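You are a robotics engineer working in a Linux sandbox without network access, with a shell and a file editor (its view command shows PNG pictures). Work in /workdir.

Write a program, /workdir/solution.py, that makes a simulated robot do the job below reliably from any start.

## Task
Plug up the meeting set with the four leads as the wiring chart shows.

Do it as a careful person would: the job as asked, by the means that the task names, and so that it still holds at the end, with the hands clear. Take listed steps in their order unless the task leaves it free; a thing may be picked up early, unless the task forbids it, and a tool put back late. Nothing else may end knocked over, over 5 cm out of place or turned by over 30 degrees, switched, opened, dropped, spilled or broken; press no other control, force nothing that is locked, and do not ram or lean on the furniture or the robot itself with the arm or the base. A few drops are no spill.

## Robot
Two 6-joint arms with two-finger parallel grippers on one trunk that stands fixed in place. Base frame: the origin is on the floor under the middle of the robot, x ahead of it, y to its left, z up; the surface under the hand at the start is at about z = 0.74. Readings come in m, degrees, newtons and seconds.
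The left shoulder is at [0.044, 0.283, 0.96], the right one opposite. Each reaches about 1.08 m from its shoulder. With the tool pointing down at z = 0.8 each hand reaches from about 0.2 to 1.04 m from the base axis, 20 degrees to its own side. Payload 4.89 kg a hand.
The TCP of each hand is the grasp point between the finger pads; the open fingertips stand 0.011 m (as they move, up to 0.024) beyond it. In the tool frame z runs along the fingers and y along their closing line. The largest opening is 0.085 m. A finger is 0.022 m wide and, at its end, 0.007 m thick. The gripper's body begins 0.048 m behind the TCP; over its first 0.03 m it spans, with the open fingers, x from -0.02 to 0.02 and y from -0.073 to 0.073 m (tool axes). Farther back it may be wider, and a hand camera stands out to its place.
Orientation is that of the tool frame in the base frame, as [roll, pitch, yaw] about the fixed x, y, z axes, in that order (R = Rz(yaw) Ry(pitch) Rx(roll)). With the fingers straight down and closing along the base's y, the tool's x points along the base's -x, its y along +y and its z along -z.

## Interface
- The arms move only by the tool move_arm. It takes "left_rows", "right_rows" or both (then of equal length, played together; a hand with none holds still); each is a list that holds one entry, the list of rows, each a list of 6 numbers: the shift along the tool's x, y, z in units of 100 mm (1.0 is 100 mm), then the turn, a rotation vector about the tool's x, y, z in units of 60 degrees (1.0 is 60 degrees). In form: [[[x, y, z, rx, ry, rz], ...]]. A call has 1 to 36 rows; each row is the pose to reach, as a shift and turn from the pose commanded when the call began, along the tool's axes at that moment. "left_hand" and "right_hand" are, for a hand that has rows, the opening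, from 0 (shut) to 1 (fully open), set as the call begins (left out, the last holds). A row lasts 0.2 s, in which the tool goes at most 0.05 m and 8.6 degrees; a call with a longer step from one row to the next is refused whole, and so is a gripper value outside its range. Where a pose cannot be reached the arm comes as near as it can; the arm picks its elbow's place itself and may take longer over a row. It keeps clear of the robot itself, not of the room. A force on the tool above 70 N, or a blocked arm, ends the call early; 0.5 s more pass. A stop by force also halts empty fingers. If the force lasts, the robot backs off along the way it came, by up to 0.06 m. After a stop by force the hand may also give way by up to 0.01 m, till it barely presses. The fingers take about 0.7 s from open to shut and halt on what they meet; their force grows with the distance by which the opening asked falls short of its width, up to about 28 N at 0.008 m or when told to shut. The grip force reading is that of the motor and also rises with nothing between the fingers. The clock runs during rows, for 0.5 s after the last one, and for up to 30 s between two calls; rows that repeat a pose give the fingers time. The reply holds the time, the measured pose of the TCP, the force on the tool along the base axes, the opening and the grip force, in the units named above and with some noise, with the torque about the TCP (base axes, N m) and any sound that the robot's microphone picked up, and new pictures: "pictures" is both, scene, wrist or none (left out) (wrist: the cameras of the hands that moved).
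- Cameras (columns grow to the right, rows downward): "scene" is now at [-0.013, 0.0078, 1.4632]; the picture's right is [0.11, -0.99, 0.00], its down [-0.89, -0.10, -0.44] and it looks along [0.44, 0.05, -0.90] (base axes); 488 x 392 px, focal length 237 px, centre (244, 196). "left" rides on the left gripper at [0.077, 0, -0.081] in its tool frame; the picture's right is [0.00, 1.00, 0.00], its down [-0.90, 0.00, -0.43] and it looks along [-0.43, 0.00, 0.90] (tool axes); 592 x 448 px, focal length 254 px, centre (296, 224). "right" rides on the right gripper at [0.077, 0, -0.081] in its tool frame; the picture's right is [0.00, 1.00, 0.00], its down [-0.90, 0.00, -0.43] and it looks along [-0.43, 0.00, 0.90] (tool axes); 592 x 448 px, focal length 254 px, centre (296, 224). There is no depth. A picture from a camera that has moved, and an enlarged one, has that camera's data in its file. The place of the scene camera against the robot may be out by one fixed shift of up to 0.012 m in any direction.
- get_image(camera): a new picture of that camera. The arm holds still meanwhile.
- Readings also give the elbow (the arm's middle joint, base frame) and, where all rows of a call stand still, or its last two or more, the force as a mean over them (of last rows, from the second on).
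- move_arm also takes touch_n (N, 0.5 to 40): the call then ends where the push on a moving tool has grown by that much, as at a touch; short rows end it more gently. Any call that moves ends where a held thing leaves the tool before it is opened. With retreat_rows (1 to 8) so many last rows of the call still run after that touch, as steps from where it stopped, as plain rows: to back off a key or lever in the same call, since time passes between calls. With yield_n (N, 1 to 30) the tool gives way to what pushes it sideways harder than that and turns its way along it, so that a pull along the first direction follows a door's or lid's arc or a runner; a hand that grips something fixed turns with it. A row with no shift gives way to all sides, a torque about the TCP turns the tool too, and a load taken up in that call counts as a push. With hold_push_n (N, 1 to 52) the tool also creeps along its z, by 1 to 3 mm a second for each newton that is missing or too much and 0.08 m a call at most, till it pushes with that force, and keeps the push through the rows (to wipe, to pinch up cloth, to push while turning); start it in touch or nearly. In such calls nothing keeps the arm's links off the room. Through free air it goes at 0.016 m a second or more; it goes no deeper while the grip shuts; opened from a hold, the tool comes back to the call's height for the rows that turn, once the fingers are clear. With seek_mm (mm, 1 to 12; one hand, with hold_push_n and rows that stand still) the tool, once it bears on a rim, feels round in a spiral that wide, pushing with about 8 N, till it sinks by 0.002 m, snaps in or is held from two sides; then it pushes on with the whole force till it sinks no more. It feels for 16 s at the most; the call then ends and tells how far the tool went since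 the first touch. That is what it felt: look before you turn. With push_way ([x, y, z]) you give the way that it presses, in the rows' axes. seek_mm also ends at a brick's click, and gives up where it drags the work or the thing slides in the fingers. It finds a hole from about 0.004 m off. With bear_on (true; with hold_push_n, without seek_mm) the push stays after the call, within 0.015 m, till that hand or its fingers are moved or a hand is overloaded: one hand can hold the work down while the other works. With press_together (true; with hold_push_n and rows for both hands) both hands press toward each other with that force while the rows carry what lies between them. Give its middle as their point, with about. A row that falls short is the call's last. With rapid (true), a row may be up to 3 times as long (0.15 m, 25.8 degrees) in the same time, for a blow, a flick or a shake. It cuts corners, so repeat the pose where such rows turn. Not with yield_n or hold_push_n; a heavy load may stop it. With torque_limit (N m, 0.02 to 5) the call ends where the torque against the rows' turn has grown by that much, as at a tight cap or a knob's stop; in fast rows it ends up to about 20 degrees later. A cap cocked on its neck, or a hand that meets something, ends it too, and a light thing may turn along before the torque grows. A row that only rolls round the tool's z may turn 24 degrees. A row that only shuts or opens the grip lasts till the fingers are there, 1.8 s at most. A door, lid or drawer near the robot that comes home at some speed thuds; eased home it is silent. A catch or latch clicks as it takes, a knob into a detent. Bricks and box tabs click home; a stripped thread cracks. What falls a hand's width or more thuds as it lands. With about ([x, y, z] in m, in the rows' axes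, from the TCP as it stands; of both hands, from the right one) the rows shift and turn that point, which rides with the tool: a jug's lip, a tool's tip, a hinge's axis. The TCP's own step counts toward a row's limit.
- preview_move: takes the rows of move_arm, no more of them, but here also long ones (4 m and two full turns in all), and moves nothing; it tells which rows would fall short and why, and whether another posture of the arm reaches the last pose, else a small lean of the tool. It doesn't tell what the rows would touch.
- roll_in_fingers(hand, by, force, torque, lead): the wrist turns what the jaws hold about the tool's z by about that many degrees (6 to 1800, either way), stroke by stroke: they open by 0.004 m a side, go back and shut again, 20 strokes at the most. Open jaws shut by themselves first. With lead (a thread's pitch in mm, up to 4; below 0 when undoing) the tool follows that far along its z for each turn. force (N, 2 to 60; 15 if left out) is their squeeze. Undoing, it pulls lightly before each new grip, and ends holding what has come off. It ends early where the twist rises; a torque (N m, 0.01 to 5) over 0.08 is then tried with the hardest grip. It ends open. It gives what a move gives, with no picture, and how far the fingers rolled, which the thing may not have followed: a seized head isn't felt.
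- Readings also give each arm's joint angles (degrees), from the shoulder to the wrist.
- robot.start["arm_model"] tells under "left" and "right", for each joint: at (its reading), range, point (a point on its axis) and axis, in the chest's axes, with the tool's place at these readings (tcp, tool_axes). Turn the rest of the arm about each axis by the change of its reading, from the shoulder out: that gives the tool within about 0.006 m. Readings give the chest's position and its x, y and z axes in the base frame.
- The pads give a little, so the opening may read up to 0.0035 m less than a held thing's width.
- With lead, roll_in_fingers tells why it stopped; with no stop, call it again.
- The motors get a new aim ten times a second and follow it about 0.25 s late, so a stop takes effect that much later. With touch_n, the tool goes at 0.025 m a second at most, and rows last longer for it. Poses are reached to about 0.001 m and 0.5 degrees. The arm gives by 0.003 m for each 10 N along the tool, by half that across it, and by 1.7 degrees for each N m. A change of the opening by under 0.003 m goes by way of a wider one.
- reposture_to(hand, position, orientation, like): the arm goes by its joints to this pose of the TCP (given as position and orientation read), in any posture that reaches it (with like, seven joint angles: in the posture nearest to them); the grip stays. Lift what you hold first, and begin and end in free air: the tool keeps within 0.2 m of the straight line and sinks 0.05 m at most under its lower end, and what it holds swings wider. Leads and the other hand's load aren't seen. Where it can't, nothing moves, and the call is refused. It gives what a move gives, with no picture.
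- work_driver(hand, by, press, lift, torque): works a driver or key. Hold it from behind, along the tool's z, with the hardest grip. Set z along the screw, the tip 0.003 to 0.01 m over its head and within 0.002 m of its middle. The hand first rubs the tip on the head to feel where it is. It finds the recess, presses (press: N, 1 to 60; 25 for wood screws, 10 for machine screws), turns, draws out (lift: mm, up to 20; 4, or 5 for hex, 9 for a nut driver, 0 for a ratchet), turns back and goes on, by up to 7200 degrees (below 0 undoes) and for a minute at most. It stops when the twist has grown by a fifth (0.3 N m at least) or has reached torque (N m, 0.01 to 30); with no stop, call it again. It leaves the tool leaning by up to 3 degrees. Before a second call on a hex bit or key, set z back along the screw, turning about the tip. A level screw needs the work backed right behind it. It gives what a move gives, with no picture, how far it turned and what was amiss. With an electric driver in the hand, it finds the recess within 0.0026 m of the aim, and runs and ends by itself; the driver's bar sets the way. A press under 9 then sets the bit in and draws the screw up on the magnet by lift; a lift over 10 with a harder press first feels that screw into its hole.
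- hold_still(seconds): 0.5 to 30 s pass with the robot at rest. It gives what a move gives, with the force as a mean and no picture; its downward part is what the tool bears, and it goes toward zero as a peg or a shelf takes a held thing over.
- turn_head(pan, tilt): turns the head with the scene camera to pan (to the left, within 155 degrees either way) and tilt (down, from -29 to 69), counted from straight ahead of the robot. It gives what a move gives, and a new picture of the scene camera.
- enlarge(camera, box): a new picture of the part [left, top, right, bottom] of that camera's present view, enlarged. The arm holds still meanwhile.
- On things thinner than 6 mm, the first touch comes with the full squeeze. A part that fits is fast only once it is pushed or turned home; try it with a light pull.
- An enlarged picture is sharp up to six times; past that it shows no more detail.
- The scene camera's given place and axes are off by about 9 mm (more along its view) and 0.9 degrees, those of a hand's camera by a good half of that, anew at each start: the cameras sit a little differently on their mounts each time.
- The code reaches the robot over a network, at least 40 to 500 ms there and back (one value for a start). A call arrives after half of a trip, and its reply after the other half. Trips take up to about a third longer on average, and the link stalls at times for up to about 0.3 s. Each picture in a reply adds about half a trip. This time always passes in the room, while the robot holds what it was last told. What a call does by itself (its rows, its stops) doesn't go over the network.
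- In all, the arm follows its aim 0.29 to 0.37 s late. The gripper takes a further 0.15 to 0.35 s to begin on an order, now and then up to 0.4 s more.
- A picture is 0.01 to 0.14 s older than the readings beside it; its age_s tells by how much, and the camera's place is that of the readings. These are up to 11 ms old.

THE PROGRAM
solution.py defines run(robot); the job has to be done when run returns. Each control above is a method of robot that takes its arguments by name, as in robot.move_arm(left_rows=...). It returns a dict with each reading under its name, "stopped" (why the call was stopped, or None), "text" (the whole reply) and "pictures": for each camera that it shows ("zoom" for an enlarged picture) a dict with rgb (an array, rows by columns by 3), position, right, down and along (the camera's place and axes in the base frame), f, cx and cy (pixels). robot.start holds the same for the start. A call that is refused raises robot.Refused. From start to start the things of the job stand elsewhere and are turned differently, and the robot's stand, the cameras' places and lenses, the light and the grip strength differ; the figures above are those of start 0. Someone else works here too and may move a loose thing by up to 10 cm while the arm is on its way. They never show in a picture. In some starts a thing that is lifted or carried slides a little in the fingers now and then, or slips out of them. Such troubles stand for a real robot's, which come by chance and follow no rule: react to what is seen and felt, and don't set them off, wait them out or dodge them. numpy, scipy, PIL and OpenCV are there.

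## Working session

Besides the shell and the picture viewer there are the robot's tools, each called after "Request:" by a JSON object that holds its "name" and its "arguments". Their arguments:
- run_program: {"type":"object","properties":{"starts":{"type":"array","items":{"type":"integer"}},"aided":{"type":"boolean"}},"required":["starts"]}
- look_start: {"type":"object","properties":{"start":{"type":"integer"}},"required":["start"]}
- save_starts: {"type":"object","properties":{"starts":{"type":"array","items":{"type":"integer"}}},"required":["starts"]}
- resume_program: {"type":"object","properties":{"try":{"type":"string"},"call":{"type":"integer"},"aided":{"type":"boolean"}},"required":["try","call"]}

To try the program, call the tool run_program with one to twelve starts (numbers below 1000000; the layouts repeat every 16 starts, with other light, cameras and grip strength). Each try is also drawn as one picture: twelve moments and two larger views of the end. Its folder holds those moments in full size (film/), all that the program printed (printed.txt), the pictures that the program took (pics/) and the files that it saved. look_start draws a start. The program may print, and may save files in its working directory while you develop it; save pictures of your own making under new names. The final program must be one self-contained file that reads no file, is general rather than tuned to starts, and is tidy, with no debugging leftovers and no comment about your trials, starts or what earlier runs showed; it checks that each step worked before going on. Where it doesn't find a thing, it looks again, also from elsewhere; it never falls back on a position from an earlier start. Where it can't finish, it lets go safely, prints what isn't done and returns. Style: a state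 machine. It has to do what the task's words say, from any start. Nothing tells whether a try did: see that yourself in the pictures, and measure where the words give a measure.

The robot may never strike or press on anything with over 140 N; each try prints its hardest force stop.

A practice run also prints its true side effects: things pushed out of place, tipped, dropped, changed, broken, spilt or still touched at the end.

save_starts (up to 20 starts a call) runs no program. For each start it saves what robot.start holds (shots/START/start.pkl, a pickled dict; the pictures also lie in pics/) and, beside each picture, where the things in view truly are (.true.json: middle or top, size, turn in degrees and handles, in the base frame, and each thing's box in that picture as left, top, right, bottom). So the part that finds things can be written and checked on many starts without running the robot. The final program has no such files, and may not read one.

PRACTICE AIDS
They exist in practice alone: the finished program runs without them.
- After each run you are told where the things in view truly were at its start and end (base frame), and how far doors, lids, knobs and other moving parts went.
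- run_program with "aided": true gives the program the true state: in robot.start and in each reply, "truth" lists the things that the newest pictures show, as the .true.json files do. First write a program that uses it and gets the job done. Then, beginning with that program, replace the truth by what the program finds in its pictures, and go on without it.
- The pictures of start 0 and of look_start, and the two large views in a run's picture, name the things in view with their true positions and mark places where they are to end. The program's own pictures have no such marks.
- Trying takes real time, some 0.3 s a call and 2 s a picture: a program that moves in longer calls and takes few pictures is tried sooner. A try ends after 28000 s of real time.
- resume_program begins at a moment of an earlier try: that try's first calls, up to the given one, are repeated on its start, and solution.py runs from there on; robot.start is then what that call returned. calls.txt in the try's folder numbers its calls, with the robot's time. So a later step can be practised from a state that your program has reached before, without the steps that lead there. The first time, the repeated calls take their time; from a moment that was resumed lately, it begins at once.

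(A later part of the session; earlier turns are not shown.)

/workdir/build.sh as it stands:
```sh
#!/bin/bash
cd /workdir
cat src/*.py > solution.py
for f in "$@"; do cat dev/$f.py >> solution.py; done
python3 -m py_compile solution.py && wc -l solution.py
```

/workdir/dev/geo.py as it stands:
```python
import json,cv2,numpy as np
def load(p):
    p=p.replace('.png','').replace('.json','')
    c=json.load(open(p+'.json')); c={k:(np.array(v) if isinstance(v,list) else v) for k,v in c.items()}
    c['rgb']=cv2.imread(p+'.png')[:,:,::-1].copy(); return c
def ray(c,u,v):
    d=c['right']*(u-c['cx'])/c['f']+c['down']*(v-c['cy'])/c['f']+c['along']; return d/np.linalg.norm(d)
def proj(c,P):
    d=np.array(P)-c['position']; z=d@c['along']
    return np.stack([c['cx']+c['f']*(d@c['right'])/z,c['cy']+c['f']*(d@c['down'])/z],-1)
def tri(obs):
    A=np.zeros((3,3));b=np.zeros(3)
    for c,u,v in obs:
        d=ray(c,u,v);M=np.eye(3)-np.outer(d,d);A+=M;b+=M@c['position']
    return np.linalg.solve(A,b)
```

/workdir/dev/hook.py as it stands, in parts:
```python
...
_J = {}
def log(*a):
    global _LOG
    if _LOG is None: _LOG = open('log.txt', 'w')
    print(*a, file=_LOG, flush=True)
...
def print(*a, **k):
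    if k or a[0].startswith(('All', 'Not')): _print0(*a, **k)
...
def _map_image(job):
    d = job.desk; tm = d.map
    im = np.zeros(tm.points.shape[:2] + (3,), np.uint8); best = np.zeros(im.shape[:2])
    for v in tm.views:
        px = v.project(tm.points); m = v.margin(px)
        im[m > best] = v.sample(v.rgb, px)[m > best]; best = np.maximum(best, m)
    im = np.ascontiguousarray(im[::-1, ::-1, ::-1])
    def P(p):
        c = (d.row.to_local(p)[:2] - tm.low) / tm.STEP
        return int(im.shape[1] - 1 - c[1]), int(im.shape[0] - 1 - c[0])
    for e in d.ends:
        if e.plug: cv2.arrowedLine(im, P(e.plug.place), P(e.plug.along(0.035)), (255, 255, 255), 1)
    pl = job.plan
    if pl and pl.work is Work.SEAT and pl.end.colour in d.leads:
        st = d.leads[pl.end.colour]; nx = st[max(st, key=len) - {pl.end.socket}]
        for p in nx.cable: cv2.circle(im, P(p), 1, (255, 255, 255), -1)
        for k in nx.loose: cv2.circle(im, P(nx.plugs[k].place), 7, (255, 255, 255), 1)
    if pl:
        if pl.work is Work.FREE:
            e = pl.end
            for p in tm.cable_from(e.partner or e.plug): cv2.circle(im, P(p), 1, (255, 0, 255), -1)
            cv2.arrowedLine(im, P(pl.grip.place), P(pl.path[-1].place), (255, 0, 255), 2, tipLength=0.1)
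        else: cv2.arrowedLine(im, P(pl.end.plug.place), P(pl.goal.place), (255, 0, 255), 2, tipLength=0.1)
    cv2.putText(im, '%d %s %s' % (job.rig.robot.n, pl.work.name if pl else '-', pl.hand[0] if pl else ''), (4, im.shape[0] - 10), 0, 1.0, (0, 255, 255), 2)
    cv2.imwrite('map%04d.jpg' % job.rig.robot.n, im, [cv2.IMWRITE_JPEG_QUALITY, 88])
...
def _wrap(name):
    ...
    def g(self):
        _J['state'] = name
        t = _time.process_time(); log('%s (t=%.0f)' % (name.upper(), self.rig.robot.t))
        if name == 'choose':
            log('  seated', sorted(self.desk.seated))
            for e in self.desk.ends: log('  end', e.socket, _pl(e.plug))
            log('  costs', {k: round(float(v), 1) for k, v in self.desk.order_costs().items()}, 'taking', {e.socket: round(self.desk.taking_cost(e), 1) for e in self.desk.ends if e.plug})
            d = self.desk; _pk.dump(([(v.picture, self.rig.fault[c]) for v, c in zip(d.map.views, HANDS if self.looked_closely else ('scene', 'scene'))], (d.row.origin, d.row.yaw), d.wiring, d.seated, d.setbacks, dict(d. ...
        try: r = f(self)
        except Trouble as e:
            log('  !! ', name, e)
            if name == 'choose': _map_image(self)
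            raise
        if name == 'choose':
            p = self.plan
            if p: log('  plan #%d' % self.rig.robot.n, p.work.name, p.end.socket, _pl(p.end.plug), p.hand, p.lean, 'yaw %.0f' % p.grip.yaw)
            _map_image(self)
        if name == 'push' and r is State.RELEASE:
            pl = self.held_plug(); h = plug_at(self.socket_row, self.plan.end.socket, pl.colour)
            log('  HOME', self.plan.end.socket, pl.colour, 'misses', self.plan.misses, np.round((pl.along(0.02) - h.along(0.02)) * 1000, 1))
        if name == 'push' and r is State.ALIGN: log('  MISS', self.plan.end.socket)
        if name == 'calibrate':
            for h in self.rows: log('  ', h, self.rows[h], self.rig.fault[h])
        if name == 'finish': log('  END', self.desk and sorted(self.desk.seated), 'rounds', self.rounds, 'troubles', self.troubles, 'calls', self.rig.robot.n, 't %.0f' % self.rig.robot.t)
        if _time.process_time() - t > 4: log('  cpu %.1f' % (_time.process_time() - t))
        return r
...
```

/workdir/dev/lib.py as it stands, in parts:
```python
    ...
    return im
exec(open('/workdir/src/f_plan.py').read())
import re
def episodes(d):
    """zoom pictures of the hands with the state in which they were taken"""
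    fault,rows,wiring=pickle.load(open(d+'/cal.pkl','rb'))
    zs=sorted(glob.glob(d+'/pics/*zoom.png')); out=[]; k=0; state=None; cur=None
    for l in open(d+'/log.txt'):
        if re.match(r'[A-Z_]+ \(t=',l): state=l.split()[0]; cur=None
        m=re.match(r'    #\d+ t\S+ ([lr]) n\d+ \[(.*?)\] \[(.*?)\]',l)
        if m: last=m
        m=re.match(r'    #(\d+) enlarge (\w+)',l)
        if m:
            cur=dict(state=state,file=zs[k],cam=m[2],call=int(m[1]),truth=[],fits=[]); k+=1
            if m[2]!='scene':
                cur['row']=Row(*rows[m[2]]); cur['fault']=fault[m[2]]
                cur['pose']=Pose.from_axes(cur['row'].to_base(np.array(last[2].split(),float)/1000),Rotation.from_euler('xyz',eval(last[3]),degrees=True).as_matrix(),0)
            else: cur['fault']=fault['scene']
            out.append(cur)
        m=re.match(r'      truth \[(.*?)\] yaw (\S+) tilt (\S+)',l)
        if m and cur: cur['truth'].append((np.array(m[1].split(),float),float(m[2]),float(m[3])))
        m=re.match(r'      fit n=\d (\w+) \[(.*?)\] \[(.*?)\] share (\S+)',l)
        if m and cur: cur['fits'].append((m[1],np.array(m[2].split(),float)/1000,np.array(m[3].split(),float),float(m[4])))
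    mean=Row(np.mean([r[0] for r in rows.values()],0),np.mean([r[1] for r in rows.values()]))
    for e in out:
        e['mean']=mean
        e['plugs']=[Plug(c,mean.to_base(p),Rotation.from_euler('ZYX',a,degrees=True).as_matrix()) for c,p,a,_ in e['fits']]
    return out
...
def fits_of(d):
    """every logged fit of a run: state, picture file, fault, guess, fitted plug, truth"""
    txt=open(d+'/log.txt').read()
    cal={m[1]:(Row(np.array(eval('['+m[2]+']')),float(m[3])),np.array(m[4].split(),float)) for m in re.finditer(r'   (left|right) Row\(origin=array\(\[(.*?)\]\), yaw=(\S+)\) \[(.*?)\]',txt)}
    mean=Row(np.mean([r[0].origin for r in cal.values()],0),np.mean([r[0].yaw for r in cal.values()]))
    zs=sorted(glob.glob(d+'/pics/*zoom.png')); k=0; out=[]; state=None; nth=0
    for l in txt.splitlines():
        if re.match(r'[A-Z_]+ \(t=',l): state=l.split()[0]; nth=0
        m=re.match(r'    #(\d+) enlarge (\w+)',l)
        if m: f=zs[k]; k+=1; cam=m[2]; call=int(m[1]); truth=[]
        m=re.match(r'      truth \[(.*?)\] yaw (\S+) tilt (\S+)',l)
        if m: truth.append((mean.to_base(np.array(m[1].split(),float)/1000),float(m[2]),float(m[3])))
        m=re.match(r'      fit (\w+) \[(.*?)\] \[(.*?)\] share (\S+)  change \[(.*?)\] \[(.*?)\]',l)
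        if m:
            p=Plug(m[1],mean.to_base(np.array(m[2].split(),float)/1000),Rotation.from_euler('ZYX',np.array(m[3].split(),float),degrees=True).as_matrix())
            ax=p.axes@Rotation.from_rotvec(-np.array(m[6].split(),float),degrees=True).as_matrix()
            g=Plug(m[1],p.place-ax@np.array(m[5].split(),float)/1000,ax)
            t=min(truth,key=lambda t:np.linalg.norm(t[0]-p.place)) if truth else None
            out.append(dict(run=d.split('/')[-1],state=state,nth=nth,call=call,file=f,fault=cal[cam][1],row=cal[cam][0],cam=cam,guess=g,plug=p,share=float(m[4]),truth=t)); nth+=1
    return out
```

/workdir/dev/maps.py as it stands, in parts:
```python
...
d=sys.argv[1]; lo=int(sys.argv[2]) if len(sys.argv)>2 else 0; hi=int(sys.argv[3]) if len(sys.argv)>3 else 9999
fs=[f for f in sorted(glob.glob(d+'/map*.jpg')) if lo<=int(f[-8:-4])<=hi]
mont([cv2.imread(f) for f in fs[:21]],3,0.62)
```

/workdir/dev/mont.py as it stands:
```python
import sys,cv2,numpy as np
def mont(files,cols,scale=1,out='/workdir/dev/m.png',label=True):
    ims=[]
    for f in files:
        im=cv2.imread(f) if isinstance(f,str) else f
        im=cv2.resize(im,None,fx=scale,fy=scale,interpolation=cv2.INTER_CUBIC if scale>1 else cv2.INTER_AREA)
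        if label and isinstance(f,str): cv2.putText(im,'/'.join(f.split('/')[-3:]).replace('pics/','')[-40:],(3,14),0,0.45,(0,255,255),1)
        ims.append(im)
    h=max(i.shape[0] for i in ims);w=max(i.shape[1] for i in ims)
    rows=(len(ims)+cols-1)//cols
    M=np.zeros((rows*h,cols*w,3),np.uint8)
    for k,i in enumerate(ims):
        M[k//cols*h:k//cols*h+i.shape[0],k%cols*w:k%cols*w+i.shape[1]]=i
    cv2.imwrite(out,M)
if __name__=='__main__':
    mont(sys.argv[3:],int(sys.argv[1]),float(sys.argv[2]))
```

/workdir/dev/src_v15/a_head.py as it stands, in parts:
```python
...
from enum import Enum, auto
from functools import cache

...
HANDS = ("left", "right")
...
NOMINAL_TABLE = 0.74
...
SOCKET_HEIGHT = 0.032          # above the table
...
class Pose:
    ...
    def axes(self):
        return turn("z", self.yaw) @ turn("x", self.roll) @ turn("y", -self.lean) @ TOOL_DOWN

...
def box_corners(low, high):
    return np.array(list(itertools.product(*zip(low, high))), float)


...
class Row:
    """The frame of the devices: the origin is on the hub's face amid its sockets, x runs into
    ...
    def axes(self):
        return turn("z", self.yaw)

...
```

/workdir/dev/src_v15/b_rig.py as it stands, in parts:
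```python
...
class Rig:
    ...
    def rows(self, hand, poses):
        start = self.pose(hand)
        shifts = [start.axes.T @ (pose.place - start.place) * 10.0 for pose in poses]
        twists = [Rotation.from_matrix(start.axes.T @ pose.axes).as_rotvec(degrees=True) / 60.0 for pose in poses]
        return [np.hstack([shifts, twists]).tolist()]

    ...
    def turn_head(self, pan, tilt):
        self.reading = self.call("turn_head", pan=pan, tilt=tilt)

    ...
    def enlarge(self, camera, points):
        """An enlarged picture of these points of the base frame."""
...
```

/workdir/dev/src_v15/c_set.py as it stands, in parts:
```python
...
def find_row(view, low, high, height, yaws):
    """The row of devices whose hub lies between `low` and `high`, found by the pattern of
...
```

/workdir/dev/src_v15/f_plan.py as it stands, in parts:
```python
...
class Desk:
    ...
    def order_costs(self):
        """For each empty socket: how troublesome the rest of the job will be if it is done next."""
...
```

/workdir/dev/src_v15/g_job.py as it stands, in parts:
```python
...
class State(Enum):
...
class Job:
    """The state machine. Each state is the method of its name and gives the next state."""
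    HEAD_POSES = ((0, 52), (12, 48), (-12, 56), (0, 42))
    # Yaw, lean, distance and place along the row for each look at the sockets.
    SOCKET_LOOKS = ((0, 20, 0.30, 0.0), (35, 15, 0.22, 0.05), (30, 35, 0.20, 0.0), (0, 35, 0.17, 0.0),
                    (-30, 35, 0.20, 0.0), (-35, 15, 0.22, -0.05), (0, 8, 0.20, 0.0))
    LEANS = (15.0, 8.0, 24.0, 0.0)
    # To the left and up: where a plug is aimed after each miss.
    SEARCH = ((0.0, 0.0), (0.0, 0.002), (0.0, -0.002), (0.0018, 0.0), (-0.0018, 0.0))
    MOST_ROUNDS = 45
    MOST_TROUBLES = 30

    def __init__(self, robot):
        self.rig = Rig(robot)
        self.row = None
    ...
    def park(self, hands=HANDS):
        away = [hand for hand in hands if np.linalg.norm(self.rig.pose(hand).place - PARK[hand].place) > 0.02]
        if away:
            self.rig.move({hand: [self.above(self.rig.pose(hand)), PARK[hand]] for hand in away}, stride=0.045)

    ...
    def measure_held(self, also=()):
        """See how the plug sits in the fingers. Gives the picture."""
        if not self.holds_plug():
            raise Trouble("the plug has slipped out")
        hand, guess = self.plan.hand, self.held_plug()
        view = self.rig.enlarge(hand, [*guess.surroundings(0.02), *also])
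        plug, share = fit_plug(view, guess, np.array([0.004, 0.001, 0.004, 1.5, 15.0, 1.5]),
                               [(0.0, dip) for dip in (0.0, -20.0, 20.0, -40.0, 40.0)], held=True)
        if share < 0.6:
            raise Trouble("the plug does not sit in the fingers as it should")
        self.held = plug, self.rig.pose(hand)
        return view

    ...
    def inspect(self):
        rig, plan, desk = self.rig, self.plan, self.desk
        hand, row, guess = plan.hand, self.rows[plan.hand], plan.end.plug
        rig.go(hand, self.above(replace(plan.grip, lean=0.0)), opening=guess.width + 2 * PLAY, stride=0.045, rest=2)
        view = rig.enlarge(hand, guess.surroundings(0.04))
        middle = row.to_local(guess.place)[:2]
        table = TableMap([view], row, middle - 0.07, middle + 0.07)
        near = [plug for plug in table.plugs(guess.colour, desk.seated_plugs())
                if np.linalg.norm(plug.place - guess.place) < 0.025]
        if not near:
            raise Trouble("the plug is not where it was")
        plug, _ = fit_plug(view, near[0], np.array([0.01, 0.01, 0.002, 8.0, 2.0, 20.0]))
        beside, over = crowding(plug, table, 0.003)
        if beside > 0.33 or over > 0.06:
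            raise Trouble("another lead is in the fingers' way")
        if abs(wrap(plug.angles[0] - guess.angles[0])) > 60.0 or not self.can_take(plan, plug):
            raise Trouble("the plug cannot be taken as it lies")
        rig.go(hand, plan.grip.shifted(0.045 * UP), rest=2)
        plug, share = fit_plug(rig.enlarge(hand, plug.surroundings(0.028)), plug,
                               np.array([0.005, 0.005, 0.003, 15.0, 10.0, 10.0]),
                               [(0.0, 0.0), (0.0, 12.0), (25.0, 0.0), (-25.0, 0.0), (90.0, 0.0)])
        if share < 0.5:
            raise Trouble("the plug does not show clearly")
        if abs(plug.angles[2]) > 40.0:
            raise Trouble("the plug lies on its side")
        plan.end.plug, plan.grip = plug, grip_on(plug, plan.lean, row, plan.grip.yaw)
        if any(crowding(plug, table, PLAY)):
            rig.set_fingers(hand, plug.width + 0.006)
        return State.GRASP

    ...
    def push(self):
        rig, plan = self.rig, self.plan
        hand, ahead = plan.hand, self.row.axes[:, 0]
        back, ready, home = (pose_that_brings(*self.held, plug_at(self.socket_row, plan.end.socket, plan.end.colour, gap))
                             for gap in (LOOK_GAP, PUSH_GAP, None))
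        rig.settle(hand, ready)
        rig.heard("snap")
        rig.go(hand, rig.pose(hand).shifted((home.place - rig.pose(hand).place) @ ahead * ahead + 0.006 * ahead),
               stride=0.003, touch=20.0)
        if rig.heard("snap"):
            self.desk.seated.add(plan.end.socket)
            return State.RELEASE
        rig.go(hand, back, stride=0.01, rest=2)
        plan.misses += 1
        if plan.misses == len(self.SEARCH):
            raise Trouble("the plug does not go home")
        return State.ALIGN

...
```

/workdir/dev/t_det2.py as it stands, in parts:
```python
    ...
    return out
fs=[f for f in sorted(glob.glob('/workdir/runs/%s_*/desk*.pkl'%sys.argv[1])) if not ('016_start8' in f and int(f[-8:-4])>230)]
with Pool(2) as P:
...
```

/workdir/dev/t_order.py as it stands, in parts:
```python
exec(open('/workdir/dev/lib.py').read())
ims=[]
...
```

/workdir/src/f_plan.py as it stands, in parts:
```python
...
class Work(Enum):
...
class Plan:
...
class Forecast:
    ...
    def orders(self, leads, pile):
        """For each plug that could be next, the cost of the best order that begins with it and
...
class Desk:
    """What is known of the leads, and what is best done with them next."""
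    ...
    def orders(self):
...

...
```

View /workdir/dev/m.png

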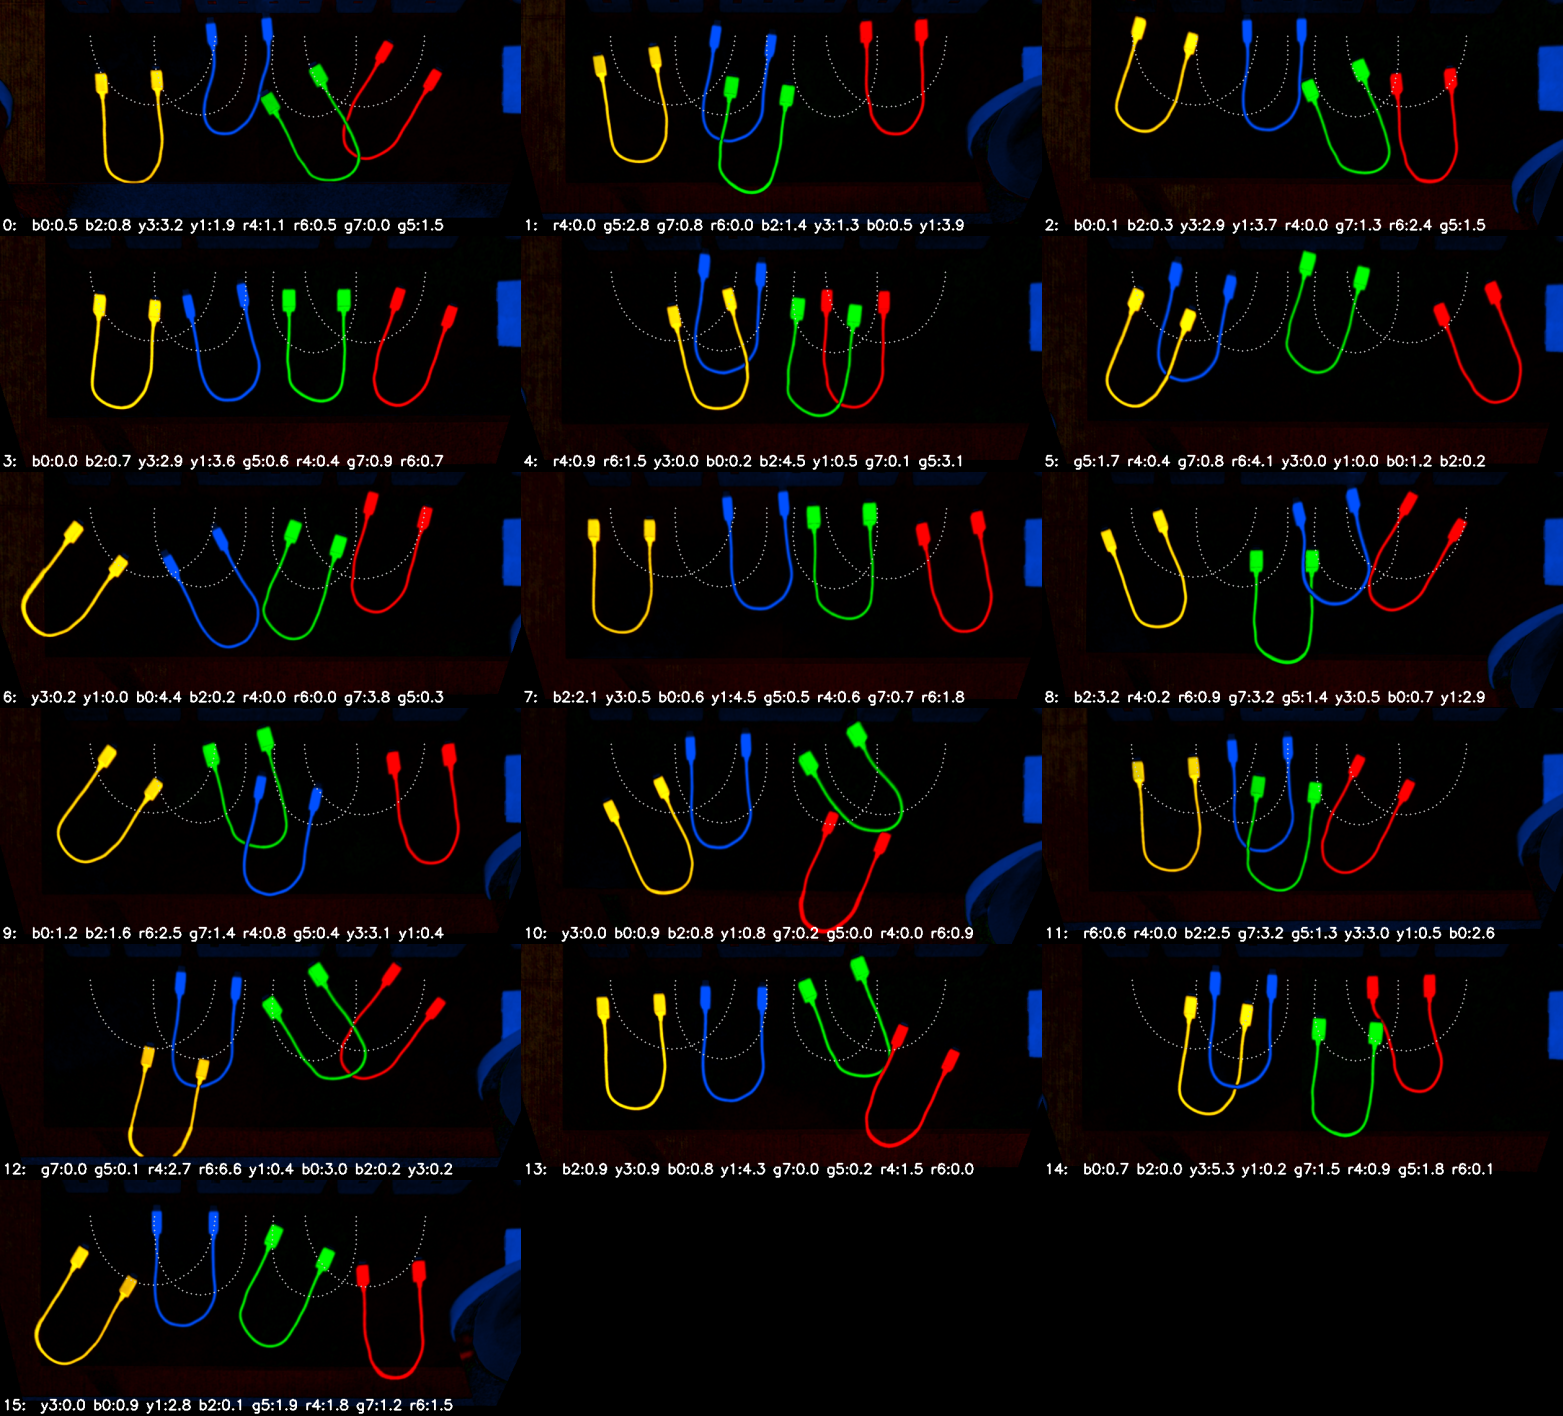

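```bash
cd /workdir && cat > dev/ends.py <<'EOF'
exec(open('/workdir/dev/lib.py').read())
# the last scene-side map of every run, or the end picture
ims=[]
for d in sorted(glob.glob('/workdir/runs/%s_*'%sys.argv[1]),key=lambda d:int(d.split('start')[1])):
    fs=sorted(glob.glob(d+'/film/*'))
    im=cv2.imread(fs[-1]); 
    cv2.putText(im,d.split('_')[-1],(4,24),0,0.8,(0,255,255),2); ims.append(im)
print(fs, im.shape)
mont(ims,4,float(sys.argv[2]) if len(sys.argv)>2 else 0.6)
EOF
python3 dev/ends.py '01[56]'; ls runs/016_start9 | grep -v -E '^(v0|desk|map)'
```

```text
['/workdir/runs/016_start15/film/00_0s.png', '/workdir/runs/016_start15/film/01_30s.png', '/workdir/runs/016_start15/film/02_53s.png', '/workdir/runs/016_start15/film/03_81s.png', '/workdir/runs/016_start15/film/04_102s.png', '/workdir/runs/016_start15/film/05_137s.png', '/workdir/runs/016_start15/film/06_163s.png', '/workdir/runs/016_start15/film/07_204s.png', '/workdir/runs/016_start15/film/08_247s.png', '/workdir/runs/016_start15/film/09_306s.png', '/workdir/runs/016_start15/film/10_369s.png', '/workdir/runs/016_start15/film/11_440s.png'] (400, 640, 3)
calls.txt
film
film.png
log.txt
pics
printed.txt
solution.py
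```

```bash
cd /workdir && cat > dev/ends.py <<'EOF'
exec(open('/workdir/dev/lib.py').read())
ims=[]
for d in sorted(glob.glob('/workdir/runs/%s_*'%sys.argv[1]),key=lambda d:int(d.split('start')[1])):
    txt=open(d+'/log.txt').read()
    cal={m[1]:(Row(np.array(eval('['+m[2]+']')),float(m[3])),np.array(m[4].split(),float)) for m in re.finditer(r'   (left|right) Row\(origin=array\(\[(.*?)\]\), yaw=(\S+)\) \[(.*?)\]',txt)}
    f=sorted(glob.glob(d+'/map*.jpg'))[-1]
    im=cv2.imread(f)[:260,60:780]
    cv2.putText(im,d.split('_')[-1],(4,250),0,0.8,(0,255,255),2); ims.append(im)
mont(ims,3,0.75)
EOF
python3 dev/ends.py '01[56]'; for d in runs/01[56]_*; do echo $d $(grep HOME $d/log.txt | awk '{printf "%s%s ", substr($3,1,1),$2}'); done
```

```text
runs/015_start0 g7 g5 r4 r6 b2 y3 b0 y1
runs/015_start1 b0 b2 g7 g5 y3 y1 r4 r6
runs/015_start2 b0 b2 y3 y1 r4 r6 g7 g5
runs/015_start3 b0 b2 y3 y1 g7 g5 r4 r6
runs/015_start4 b0 b2 y3 y1 r4 r6 g7 g5
runs/015_start5 r4 r6 y3 b2 b0 g7 y1 g5
runs/015_start6 y3 y1 r4 r6 g7 g5 b2 b0
runs/015_start7 y3 y1 b0 g7 g5 r4 r6 b2
runs/016_start10 b0 b2 g7 g5 r4 r6 y3 y1
runs/016_start11 b0 b2 r4 r6 y3 y1 g7 g5
runs/016_start12 b0 b2 g7 g5 y3 y1 r4 r6
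runs/016_start13 y3 y1 g5 r4 g7 r6 b2 y1 b0
runs/016_start14 b0 b2 r4 r6 g7 g5 y1 y3
runs/016_start15 b0 b2 g7 g5 y1 y3 r4 r6
runs/016_start8 b0 b2 r4 r6 y3 y1
runs/016_start9 g7 g5 b0 b2 y3 y1 r4 r6
```

View /workdir/dev/m.png

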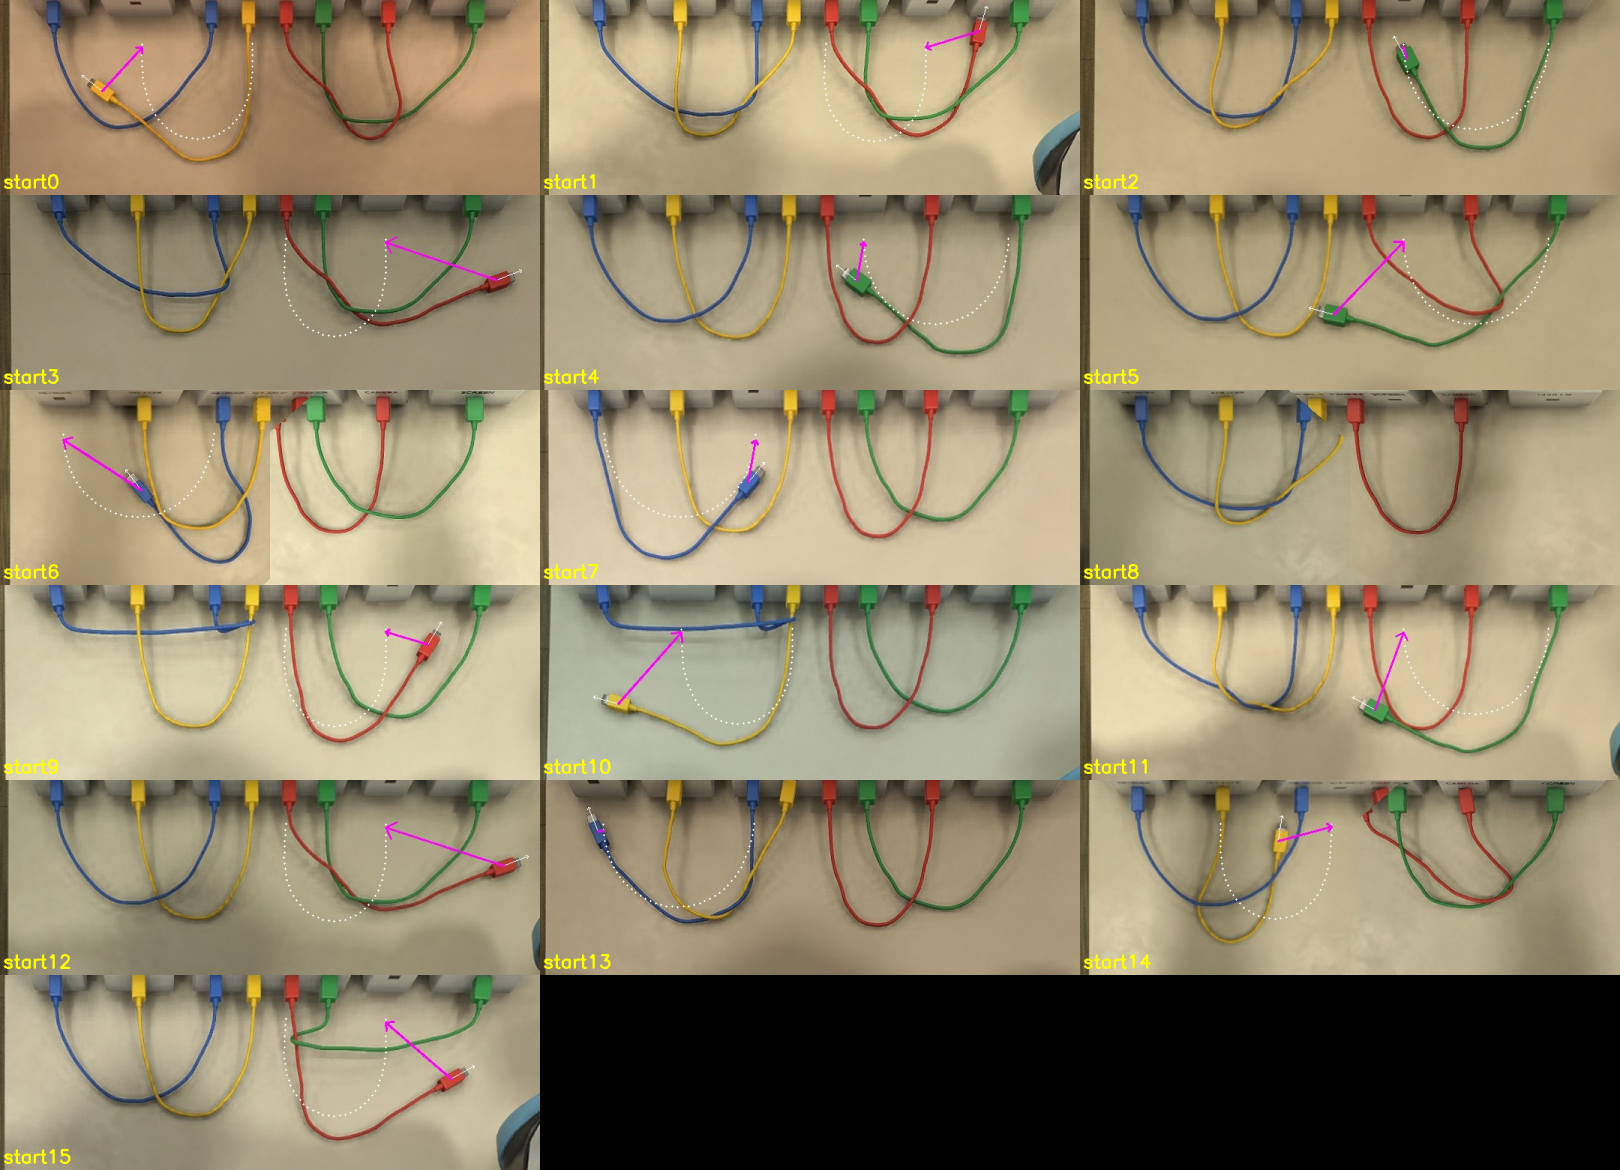

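```bash
cd /workdir && python3 - <<'EOF'
s=open('src/g_job.py').read()
s=s.replace("[(0.0, dip) for dip in (0.0, -20.0, 20.0, -40.0, 40.0)], held=True)\n        if share < 0.6:","[(0.0, 0.0, dip) for dip in (0.0, -20.0, 20.0, -40.0, 40.0)], held=True)\n        if share < 0.7:")
s=s.replace("np.array([0.01, 0.01, 0.002, 8.0, 2.0, 20.0]))","np.array([0.01, 0.01, 0.002, 8.0, 2.0, 20.0]), self.LIES[:3])")
s=s.replace('''                               np.array([0.005, 0.005, 0.003, 15.0, 10.0, 10.0]),
                               [(0.0, 0.0), (0.0, 12.0), (25.0, 0.0), (-25.0, 0.0), (90.0, 0.0)])''','''                               np.array([0.005, 0.005, 0.003, 15.0, 10.0, 10.0]), self.LIES)''')
s=s.replace('''    LEANS = (15.0''','''    # Shift ahead, roll and dip: how a plug may lie otherwise than it seemed to.
    LIES = ((0.0, 0, 0), (0.006, 0, 0), (-0.006, 0, 0), (0.0, 0, 12), (0.0, 25, 0), (0.0, -25, 0), (0.0, 90, 0))
    LEANS = (15.0''')
s=s.replace("ahead * ahead + 0.006 * ahead","ahead * ahead + 0.012 * ahead")
open('src/g_job.py','w').write(s)
s=open('dev/hook.py').read()
s=s.replace("""log('  costs', {k: round(float(v), 1) for k, v in self.desk.order_costs().items()}, 'taking'""","""log('  costs', [(round(float(c), 1), ''.join(map(str, o))) for c, o in self.desk.orders()[:4]], [a[0] + '<' + b[0] for a, b in self.desk.pile], 'taking'""")
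s=s.replace("st = d.leads[pl.end.colour]; nx = st[max(st, key=len) - {pl.end.socket}]","nx = d.forecast.seated(d.leads[pl.end.colour], pl.end.socket)")
open('dev/hook.py','w').write(s)
EOF
cat dev/exp.py; grep -E '^  plan' runs/016_start10/log.txt runs/016_start9/log.txt runs/016_start15/log.txt | cut -c1-120; head -3 runs/016_start10/calls.txt
```

```text
CARRY_HEIGHT = 0.11
Job.MOST_ROUNDS = 3
runs/016_start10/log.txt:  plan #23 SEAT 0 blue [-44.  146.  -25.5] [0. 0. 0.] left 15.0 yaw 0
runs/016_start10/log.txt:  plan #42 SEAT 2 blue [-42.   74.  -25.5] [-37.5   0.    0. ] right 15.0 yaw -38
runs/016_start10/log.txt:  plan #60 SEAT 3 yellow [-108.   193.   -26.5] [22.5  0.   0. ] right 15.0 yaw 22
runs/016_start10/log.txt:  plan #74 SEAT 7 green [ -24. -122.  -26.] [30.  0.  0.] right 24.0 yaw 30
runs/016_start10/log.txt:  plan #92 SEAT 5 green [-73. -58. -26.] [45.  0.  0.] right 15.0 yaw 45
runs/016_start10/log.txt:  plan #111 SEAT 4 red [-165.   -79.   -26.5] [-22.5   0.    0. ] right 15.0 yaw -22
runs/016_start10/log.txt:  plan #130 SEAT 6 red [-188.  -168.   -26.5] [-75.   0.   0.] right 15.0 yaw -75
runs/016_start10/log.txt:  plan #150 SEAT 3 yellow [-106.   193.   -26.5] [22.5  0.   0. ] left 15.0 yaw 22
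runs/016_start10/log.txt:  plan #169 SEAT 1 yellow [-140.   254.   -26.5] [75.  0.  0.] left 15.0 yaw 75
runs/016_start9/log.txt:  plan #23 SEAT 7 green [-31.  -8. -26.] [15.  0.  0.] right 15.0 yaw 15
runs/016_start9/log.txt:  plan #41 SEAT 5 green [-90.   4. -26.] [67.5  0.   0. ] right 15.0 yaw 68
runs/016_start9/log.txt:  plan #61 SET_ASIDE 1 yellow [-58.  247.  -26.5] [-30.   0.   0.] left 15.0 yaw -30
runs/016_start9/log.txt:  plan #78 SEAT 0 blue [ -87.  -112.   -25.5] [-45.   0.   0.] left 15.0 yaw -45
runs/016_start9/log.txt:  plan #87 SEAT 0 blue [ -86.  -112.   -25.5] [-45.   0.   0.] left 15.0 yaw -45
runs/016_start9/log.txt:  plan #107 SEAT 2 blue [-137.    49.   -25.5] [-67.5   0.    0. ] right 15.0 yaw -67
runs/016_start9/log.txt:  plan #126 SEAT 3 yellow [-116.   179.   -26.5] [-15.   0.   0.] left 15.0 yaw -15
runs/016_start9/log.txt:  plan #145 SEAT 1 yellow [-118.   263.   -26.5] [67.5  0.   0. ] left 15.0 yaw 67
runs/016_start9/log.txt:  plan #164 SEAT 4 red [ -68.  -216.   -26.5] [7.5 0.  0. ] right 15.0 yaw 8
runs/016_start9/log.txt:  plan #195 FREE 6 red [ -52.  -255.   -26.5] [105.   0.   0.] right 0.0 yaw -51
runs/016_start9/log.txt:  plan #206 SEAT 6 red [ -61.  -212.   -26.5] [-30.   0.   0.] right 15.0 yaw -30
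runs/016_start15/log.txt:  plan #23 SEAT 0 blue [-46.  166.  -25.5] [0. 0. 0.] left 15.0 yaw 0
runs/016_start15/log.txt:  plan #42 SEAT 2 blue [-48.   86.  -25.5] [-37.5   0.    0. ] right 15.0 yaw -38
runs/016_start15/log.txt:  plan #62 SEAT 7 green [-109. -104.  -26.] [-22.5   0.    0. ] right 15.0 yaw -22
runs/016_start15/log.txt:  plan #82 SEAT 5 green [-85. -70. -26.] [45.  0.  0.] right 15.0 yaw 45
runs/016_start15/log.txt:  plan #101 SEAT 1 yellow [-106.   291.   -26.5] [-30.   0.   0.] left 15.0 yaw -30
runs/016_start15/log.txt:  plan #120 SEAT 3 yellow [-118.    21.   -26.5] [-45.   0.   0.] right 15.0 yaw -45
runs/016_start15/log.txt:  plan #156 SEAT 4 red [-133.  -164.   -26.5] [7.5 0.  0. ] left 8.0 yaw 8
runs/016_start15/log.txt:  plan #177 SEAT 6 red [-120.  -243.   -26.5] [-60.   0.   0.] right 15.0 yaw -60
1 5.1 s move_arm
2 6.7 s turn_head
3 7.3 s enlarge
```

```bash
cd /workdir && cat > dev/mkexp.py <<'EOF'
import sys,re
run,order,extra=sys.argv[1],sys.argv[2],sys.argv[3] if len(sys.argv)>3 else ''
txt=open('/workdir/runs/%s/log.txt'%run).read()
cal={m[1]:(eval('['+m[2]+']'),float(m[3]),[float(v) for v in m[4].split()]) for m in re.finditer(r'   (left|right) Row\(origin=array\(\[(.*?)\]\), yaw=(\S+)\) \[(.*?)\]',txt)}
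open('/workdir/dev/exp.py','w').write('''
_CAL = %r
_ORDER = %r
def _find_set(self):
    for h in HANDS:
        self.rows[h] = Row(np.array(_CAL[h][0]), _CAL[h][1]); self.rig.fault[h] = np.array(_CAL[h][2])
        log('  ', h, self.rows[h], self.rig.fault[h])
    true = Row(np.mean([r.origin for r in self.rows.values()], 0), np.mean([r.yaw for r in self.rows.values()]))
    self.row = true
    self.park(); self.rig.turn_head(0, 52)
    height = NOMINAL_TABLE + SOCKET_HEIGHT
    view = self.rig.enlarge("scene", box_corners([0.38, -0.5, height], [0.8, 0.42, height]))
    row = find_row(view, (0.35, -0.3), (0.8, 0.2), height, np.arange(-15.0, 15.1, 0.75)) or true
    scene, swing = self.rig.view("scene"), true.axes @ row.axes.T
    shift = true.origin + swing @ (scene.place - row.origin) - scene.place
    self.rig.fault["scene"] = np.array([*shift @ scene.axes, *Rotation.from_matrix(swing).as_rotvec() @ scene.axes, 0.0])
    self.desk = Desk(true, ('blue', 'yellow', 'blue', 'yellow', 'red', 'green', 'red', 'green'))
    return State.LOOK_CLOSELY
Job.find_set = _find_set
if _ORDER:
    def _easy(self):
        k = next((k for k in _ORDER if k not in self.seated), None)
        if k is None:
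            _J['job'].rounds = 99; k = self.ends[0].socket if self.ends else None
        return [Plan(Work.SEAT, e) for e in self.ends if e.socket == k and e.plug]
    Desk.easy_plans = _easy
    Job.MOST_TROUBLES = 3
%s
'''%(cal,[int(c) for c in order if c.isdigit()],extra.replace('\\n','\n')))
EOF
python3 dev/mkexp.py 016_start10 3 && ./build.sh hook exp
```

```text
1684 solution.py
```

Request:
{"name": "resume_program", "arguments": {"try": "016_start10", "call": 59, "aided": true}}

```text
start 10: the program crashed; ended at 155 s after 3 calls; force stops 0; side effects: none; picture: runs/018_start10/film.png
truly, at the start (base frame, m): blue lead middle [0.453, -0.032, 0.743]; blue plug middle [0.553, 0.019, 0.746], turned -86.0 degrees; blue plug middle [0.559, -0.07, 0.746], turned -86.0 degrees; yellow lead middle [0.377, 0.062, 0.743]; yellow plug middle [0.449, 0.146, 0.745], turned -64.0 degrees; yellow plug middle [0.488, 0.065, 0.745], turned -64.0 degrees; red lead middle [0.322, -0.215, 0.741]; red plug middle [0.433, -0.209, 0.745], turned -111.0 degrees; red plug middle [0.401, -0.293, 0.745], turned -111.0 degrees; green lead middle [0.469, -0.267, 0.748]; green plug middle [0.529, -0.173, 0.746], turned -59.0 degrees; green plug middle [0.575, -0.25, 0.746], turned -59.0 degrees; blue mailer left inner wall middle [0.493, -0.551, 0.741], turned to 0.0 degrees (shut 90.0, open 0.0); grey travel mouse middle [0.66, -0.545, 0.751], turned -82.0 degrees; blue mailer left wall top middle [0.493, -0.585, 0.741], turned to 0.0 degrees (shut 90.0, open 0.0); blue mailer left outer wall middle [0.493, -0.62, 0.741], turned to -0.0 degrees (shut 90.0, open 0.0)
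truly, at the end (base frame, m): blue lead middle [0.495, 0.048, 0.759]; blue plug middle [0.586, 0.15, 0.772], turned -90.0 degrees; blue plug middle [0.587, -0.053, 0.772], turned -90.0 degrees; yellow lead middle [0.377, 0.062, 0.743]; yellow plug middle [0.449, 0.146, 0.745], turned -64.0 degrees; yellow plug middle [0.488, 0.065, 0.745], turned -64.0 degrees; red lead middle [0.322, -0.215, 0.741]; red plug middle [0.433, -0.209, 0.745], turned -111.0 degrees; red plug middle [0.401, -0.293, 0.745], turned -111.0 degrees; green lead middle [0.469, -0.267, 0.748]; green plug middle [0.529, -0.173, 0.746], turned -59.0 degrees; green plug middle [0.575, -0.25, 0.746], turned -59.0 degrees; blue mailer left inner wall middle [0.493, -0.551, 0.741], turned to 0.0 degrees (shut 90.0, open 0.0); wiring chart middle [0.87, -0.188, 0.873], turned -87.0 degrees; grey travel mouse middle [0.66, -0.545, 0.751], turned -82.0 degrees; blue mailer left wall top middle [0.493, -0.585, 0.741], turned to 0.0 degrees (shut 90.0, open 0.0)
truly, parts that move: blue mailer left inner wall turns from 90 (shut) to 0 (open) degrees: 0 at the start, 0 to 0 on the way, 0 at the end; blue mailer left wall top turns from 90 (shut) to 0 (open) degrees: 0 at the start, 0 to 0 on the way, 0 at the end; blue mailer left outer wall turns from 90 (shut) to 0 (open) degrees: -0 at the start, -0 to -0 on the way, -0 at the end; blue mailer front wall turns from 90 (shut) to 0 (open) degrees: 0 at the start, 0 to 0 on the way, 0 at the end; blue mailer left front ear turns from 90 (shut) to 0 (open) degrees: -0 at the start, -0 to -0 on the way, -0 at the end; blue mailer right front ear turns from 90 (shut) to 0 (open) degrees: -0 at the start, -0 to -0 on the way, -0 at the end
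Traceback (most recent call last):
  File "solution.py", line 1655, in run
    try: job.run()
         ~~~~~~~^^
  File "solution.py", line 1201, in run
    state = getattr(self, state.name.lower())()
  File "solution.py", line 1633, in g
    try: r = f(self)
             ~^^^^^^
  File "solution.py", line 1357, in look_closely
    if self.is_home("left" if place > 0.0 else "right", socket)}
       ~~~~~~~~~~~~^^^^^^^^^^^^^^^^^^^^^^^^^^^^^^^^^^^^^^^^^^^^
  File "solution.py", line 1276, in is_home
    view = self.rig.enlarge(hand, home.surroundings(0.025))
  File "solution.py", line 300, in enlarge
    picture = self.latest[camera]
              ~~~~~~~~~~~^^^^^^^^
KeyError: 'left'
```

```bash
cd /workdir && sed -i 's/^    self.park(); self.rig.turn_head(0, 52)/    self.park(); self.rig.turn_head(0, 52); [self.rig.call("get_image", camera=h) for h in HANDS]/' dev/mkexp.py && python3 dev/mkexp.py 016_start10 3 && ./build.sh hook exp
```

```text
1684 solution.py
```

Request:
{"name": "resume_program", "arguments": {"try": "016_start10", "call": 59, "aided": true}}

```text
start 10: the program crashed; ended at 174 s after 16 calls; force stops 0; side effects: none; picture: runs/019_start10/film.png
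truly, at the start (base frame, m): blue lead middle [0.453, -0.032, 0.743]; blue plug middle [0.553, 0.019, 0.746], turned -86.0 degrees; blue plug middle [0.559, -0.07, 0.746], turned -86.0 degrees; yellow lead middle [0.377, 0.062, 0.743]; yellow plug middle [0.449, 0.146, 0.745], turned -64.0 degrees; yellow plug middle [0.488, 0.065, 0.745], turned -64.0 degrees; red lead middle [0.322, -0.215, 0.741]; red plug middle [0.433, -0.209, 0.745], turned -111.0 degrees; red plug middle [0.401, -0.293, 0.745], turned -111.0 degrees; green lead middle [0.469, -0.267, 0.748]; green plug middle [0.529, -0.173, 0.746], turned -59.0 degrees; green plug middle [0.575, -0.25, 0.746], turned -59.0 degrees; blue mailer left inner wall middle [0.493, -0.551, 0.741], turned to 0.0 degrees (shut 90.0, open 0.0); grey travel mouse middle [0.66, -0.545, 0.751], turned -82.0 degrees; blue mailer left wall top middle [0.493, -0.585, 0.741], turned to 0.0 degrees (shut 90.0, open 0.0); blue mailer left outer wall middle [0.493, -0.62, 0.741], turned to -0.0 degrees (shut 90.0, open 0.0)
truly, at the end (base frame, m): blue lead middle [0.495, 0.048, 0.759]; blue plug middle [0.586, 0.15, 0.772], turned -90.0 degrees; blue plug middle [0.587, -0.053, 0.772], turned -90.0 degrees; yellow lead middle [0.377, 0.062, 0.743]; yellow plug middle [0.449, 0.146, 0.745], turned -64.0 degrees; yellow plug middle [0.488, 0.065, 0.745], turned -64.0 degrees; red lead middle [0.322, -0.215, 0.741]; red plug middle [0.433, -0.209, 0.745], turned -111.0 degrees; red plug middle [0.401, -0.293, 0.745], turned -111.0 degrees; green lead middle [0.469, -0.267, 0.748]; green plug middle [0.529, -0.173, 0.746], turned -59.0 degrees; green plug middle [0.575, -0.25, 0.746], turned -59.0 degrees; blue mailer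 left front ear middle [0.403, -0.629, 0.741], turned to -0.0 degrees (shut 90.0, open 0.0); blue mailer front wall middle [0.402, -0.75, 0.741], turned to 0.0 degrees (shut 90.0, open 0.0); blue mailer middle [0.493, -0.75, 0.741], turned -90.0 degrees; blue mailer right front ear middle [0.403, -0.871, 0.741], turned to -0.0 degrees (shut 90.0, open 0.0)
truly, parts that move: blue mailer left inner wall turns from 90 (shut) to 0 (open) degrees: 0 at the start, 0 to 0 on the way, 0 at the end; blue mailer left wall top turns from 90 (shut) to 0 (open) degrees: 0 at the start, 0 to 0 on the way, 0 at the end; blue mailer left outer wall turns from 90 (shut) to 0 (open) degrees: -0 at the start, -0 to -0 on the way, -0 at the end; blue mailer front wall turns from 90 (shut) to 0 (open) degrees: 0 at the start, 0 to 0 on the way, 0 at the end; blue mailer left front ear turns from 90 (shut) to 0 (open) degrees: -0 at the start, -0 to -0 on the way, -0 at the end; blue mailer right front ear turns from 90 (shut) to 0 (open) degrees: -0 at the start, -0 to -0 on the way, -0 at the end
Traceback (most recent call last):
  File "solution.py", line 1655, in run
    try: job.run()
         ~~~~~~~^^
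  File "solution.py", line 1201, in run
    state = getattr(self, state.name.lower())()
  File "solution.py", line 1633, in g
    try: r = f(self)
             ~^^^^^^
  File "solution.py", line 1367, in choose
    plans = itertools.chain(self.desk.easy_plans(), self.desk.hard_plans() if self.looked_closely else ())
                                                    ~~~~~~~~~~~~~~~~~~~~^^
  File "solution.py", line 1092, in hard_plans
    for rest, grip, path in self.pinches(end)]
                            ~~~~~~~~~~~~^^^^^
  File "solution.py", line 1126, in pinches
    _, laid = next(self.free_spots(end, cable[-1]), (None, cable))
              ~~~~^^^^^^^^^^^^^^^^^^^^^^^^^^^^^^^^^^^^^^^^^^^^^^^^
  File "solution.py", line 1101, in free_spots
    done = [stages[frozenset()] for colour, stages in self.leads.items() if colour != end.colour]
            ~~~~~~^^^^^^^^^^^^^
TypeError: 'Lead' object is not subscriptable
```

```bash
cd /workdir && python3 - <<'EOF'
s=open('src/f_plan.py').read()
s=s.replace("done = [stages[frozenset()] for colour, stages in self.leads.items() if colour != end.colour]",
"done = [reduce(self.forecast.seated, lead.loose, lead) for lead in self.leads.values() if lead.colour != end.colour]")
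open('src/f_plan.py','w').write(s)
s=open('src/a_head.py').read()
s=s.replace("from functools import cache","from functools import cache, reduce")
open('src/a_head.py','w').write(s)
EOF
python3 dev/mkexp.py 016_start10 3 && ./build.sh hook exp
```

```text
1684 solution.py
```

Request:
{"name": "resume_program", "arguments": {"try": "016_start10", "call": 59, "aided": true}}

```text
start 10: the program ran to its end; ended at 220 s after 36 calls; force stops 0; side effects: none; picture: runs/020_start10/film.png
truly, at the start (base frame, m): blue lead middle [0.453, -0.032, 0.743]; blue plug middle [0.553, 0.019, 0.746], turned -86.0 degrees; blue plug middle [0.559, -0.07, 0.746], turned -86.0 degrees; yellow lead middle [0.377, 0.062, 0.743]; yellow plug middle [0.449, 0.146, 0.745], turned -64.0 degrees; yellow plug middle [0.488, 0.065, 0.745], turned -64.0 degrees; red lead middle [0.322, -0.215, 0.741]; red plug middle [0.433, -0.209, 0.745], turned -111.0 degrees; red plug middle [0.401, -0.293, 0.745], turned -111.0 degrees; green lead middle [0.469, -0.267, 0.748]; green plug middle [0.529, -0.173, 0.746], turned -59.0 degrees; green plug middle [0.575, -0.25, 0.746], turned -59.0 degrees; blue mailer left inner wall middle [0.493, -0.551, 0.741], turned to 0.0 degrees (shut 90.0, open 0.0); grey travel mouse middle [0.66, -0.545, 0.751], turned -82.0 degrees; blue mailer left wall top middle [0.493, -0.585, 0.741], turned to 0.0 degrees (shut 90.0, open 0.0); blue mailer left outer wall middle [0.493, -0.62, 0.741], turned to -0.0 degrees (shut 90.0, open 0.0)
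truly, at the end (base frame, m): blue lead middle [0.514, -0.029, 0.771]; blue plug middle [0.565, 0.1, 0.746], turned -65.0 degrees; yellow lead middle [0.452, -0.044, 0.752]; yellow plug middle [0.456, 0.107, 0.745], turned -17.0 degrees; yellow plug middle [0.584, -0.101, 0.773], turned -89.0 degrees; red lead middle [0.322, -0.215, 0.741]; red plug middle [0.433, -0.209, 0.745], turned -111.0 degrees; red plug middle [0.401, -0.293, 0.745], turned -111.0 degrees; green lead middle [0.469, -0.267, 0.748]; green plug middle [0.529, -0.173, 0.746], turned -59.0 degrees; green plug middle [0.575, -0.25, 0.746], turned -59.0 degrees; blue mailer front wall middle [0.402, -0.75, 0.741], turned to 0.0 degrees (shut 90.0, open 0.0); blue mailer left front ear middle [0.403, -0.629, 0.741], turned to -0.0 degrees (shut 90.0, open 0.0); blue mailer right front ear middle [0.403, -0.871, 0.741], turned to -0.0 degrees (shut 90.0, open 0.0); blue mailer middle [0.493, -0.75, 0.741], turned -90.0 degrees; blue mailer left outer wall middle [0.493, -0.62, 0.741], turned to -0.0 degrees (shut 90.0, open 0.0)
truly, parts that move: blue mailer left inner wall turns from 90 (shut) to 0 (open) degrees: 0 at the start, 0 to 0 on the way, 0 at the end; blue mailer left wall top turns from 90 (shut) to 0 (open) degrees: 0 at the start, 0 to 0 on the way, 0 at the end; blue mailer left outer wall turns from 90 (shut) to 0 (open) degrees: -0 at the start, -0 to -0 on the way, -0 at the end; blue mailer front wall turns from 90 (shut) to 0 (open) degrees: 0 at the start, 0 to 0 on the way, 0 at the end; blue mailer left front ear turns from 90 (shut) to 0 (open) degrees: -0 at the start, -0 to -0 on the way, -0 at the end; blue mailer right front ear turns from 90 (shut) to 0 (open) degrees: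 -0 at the start, -0 to -0 on the way, -0 at the end
Not done: no plug is home in speaker, hub port 1, hub port 3, hub port 4, camera, screen.
```

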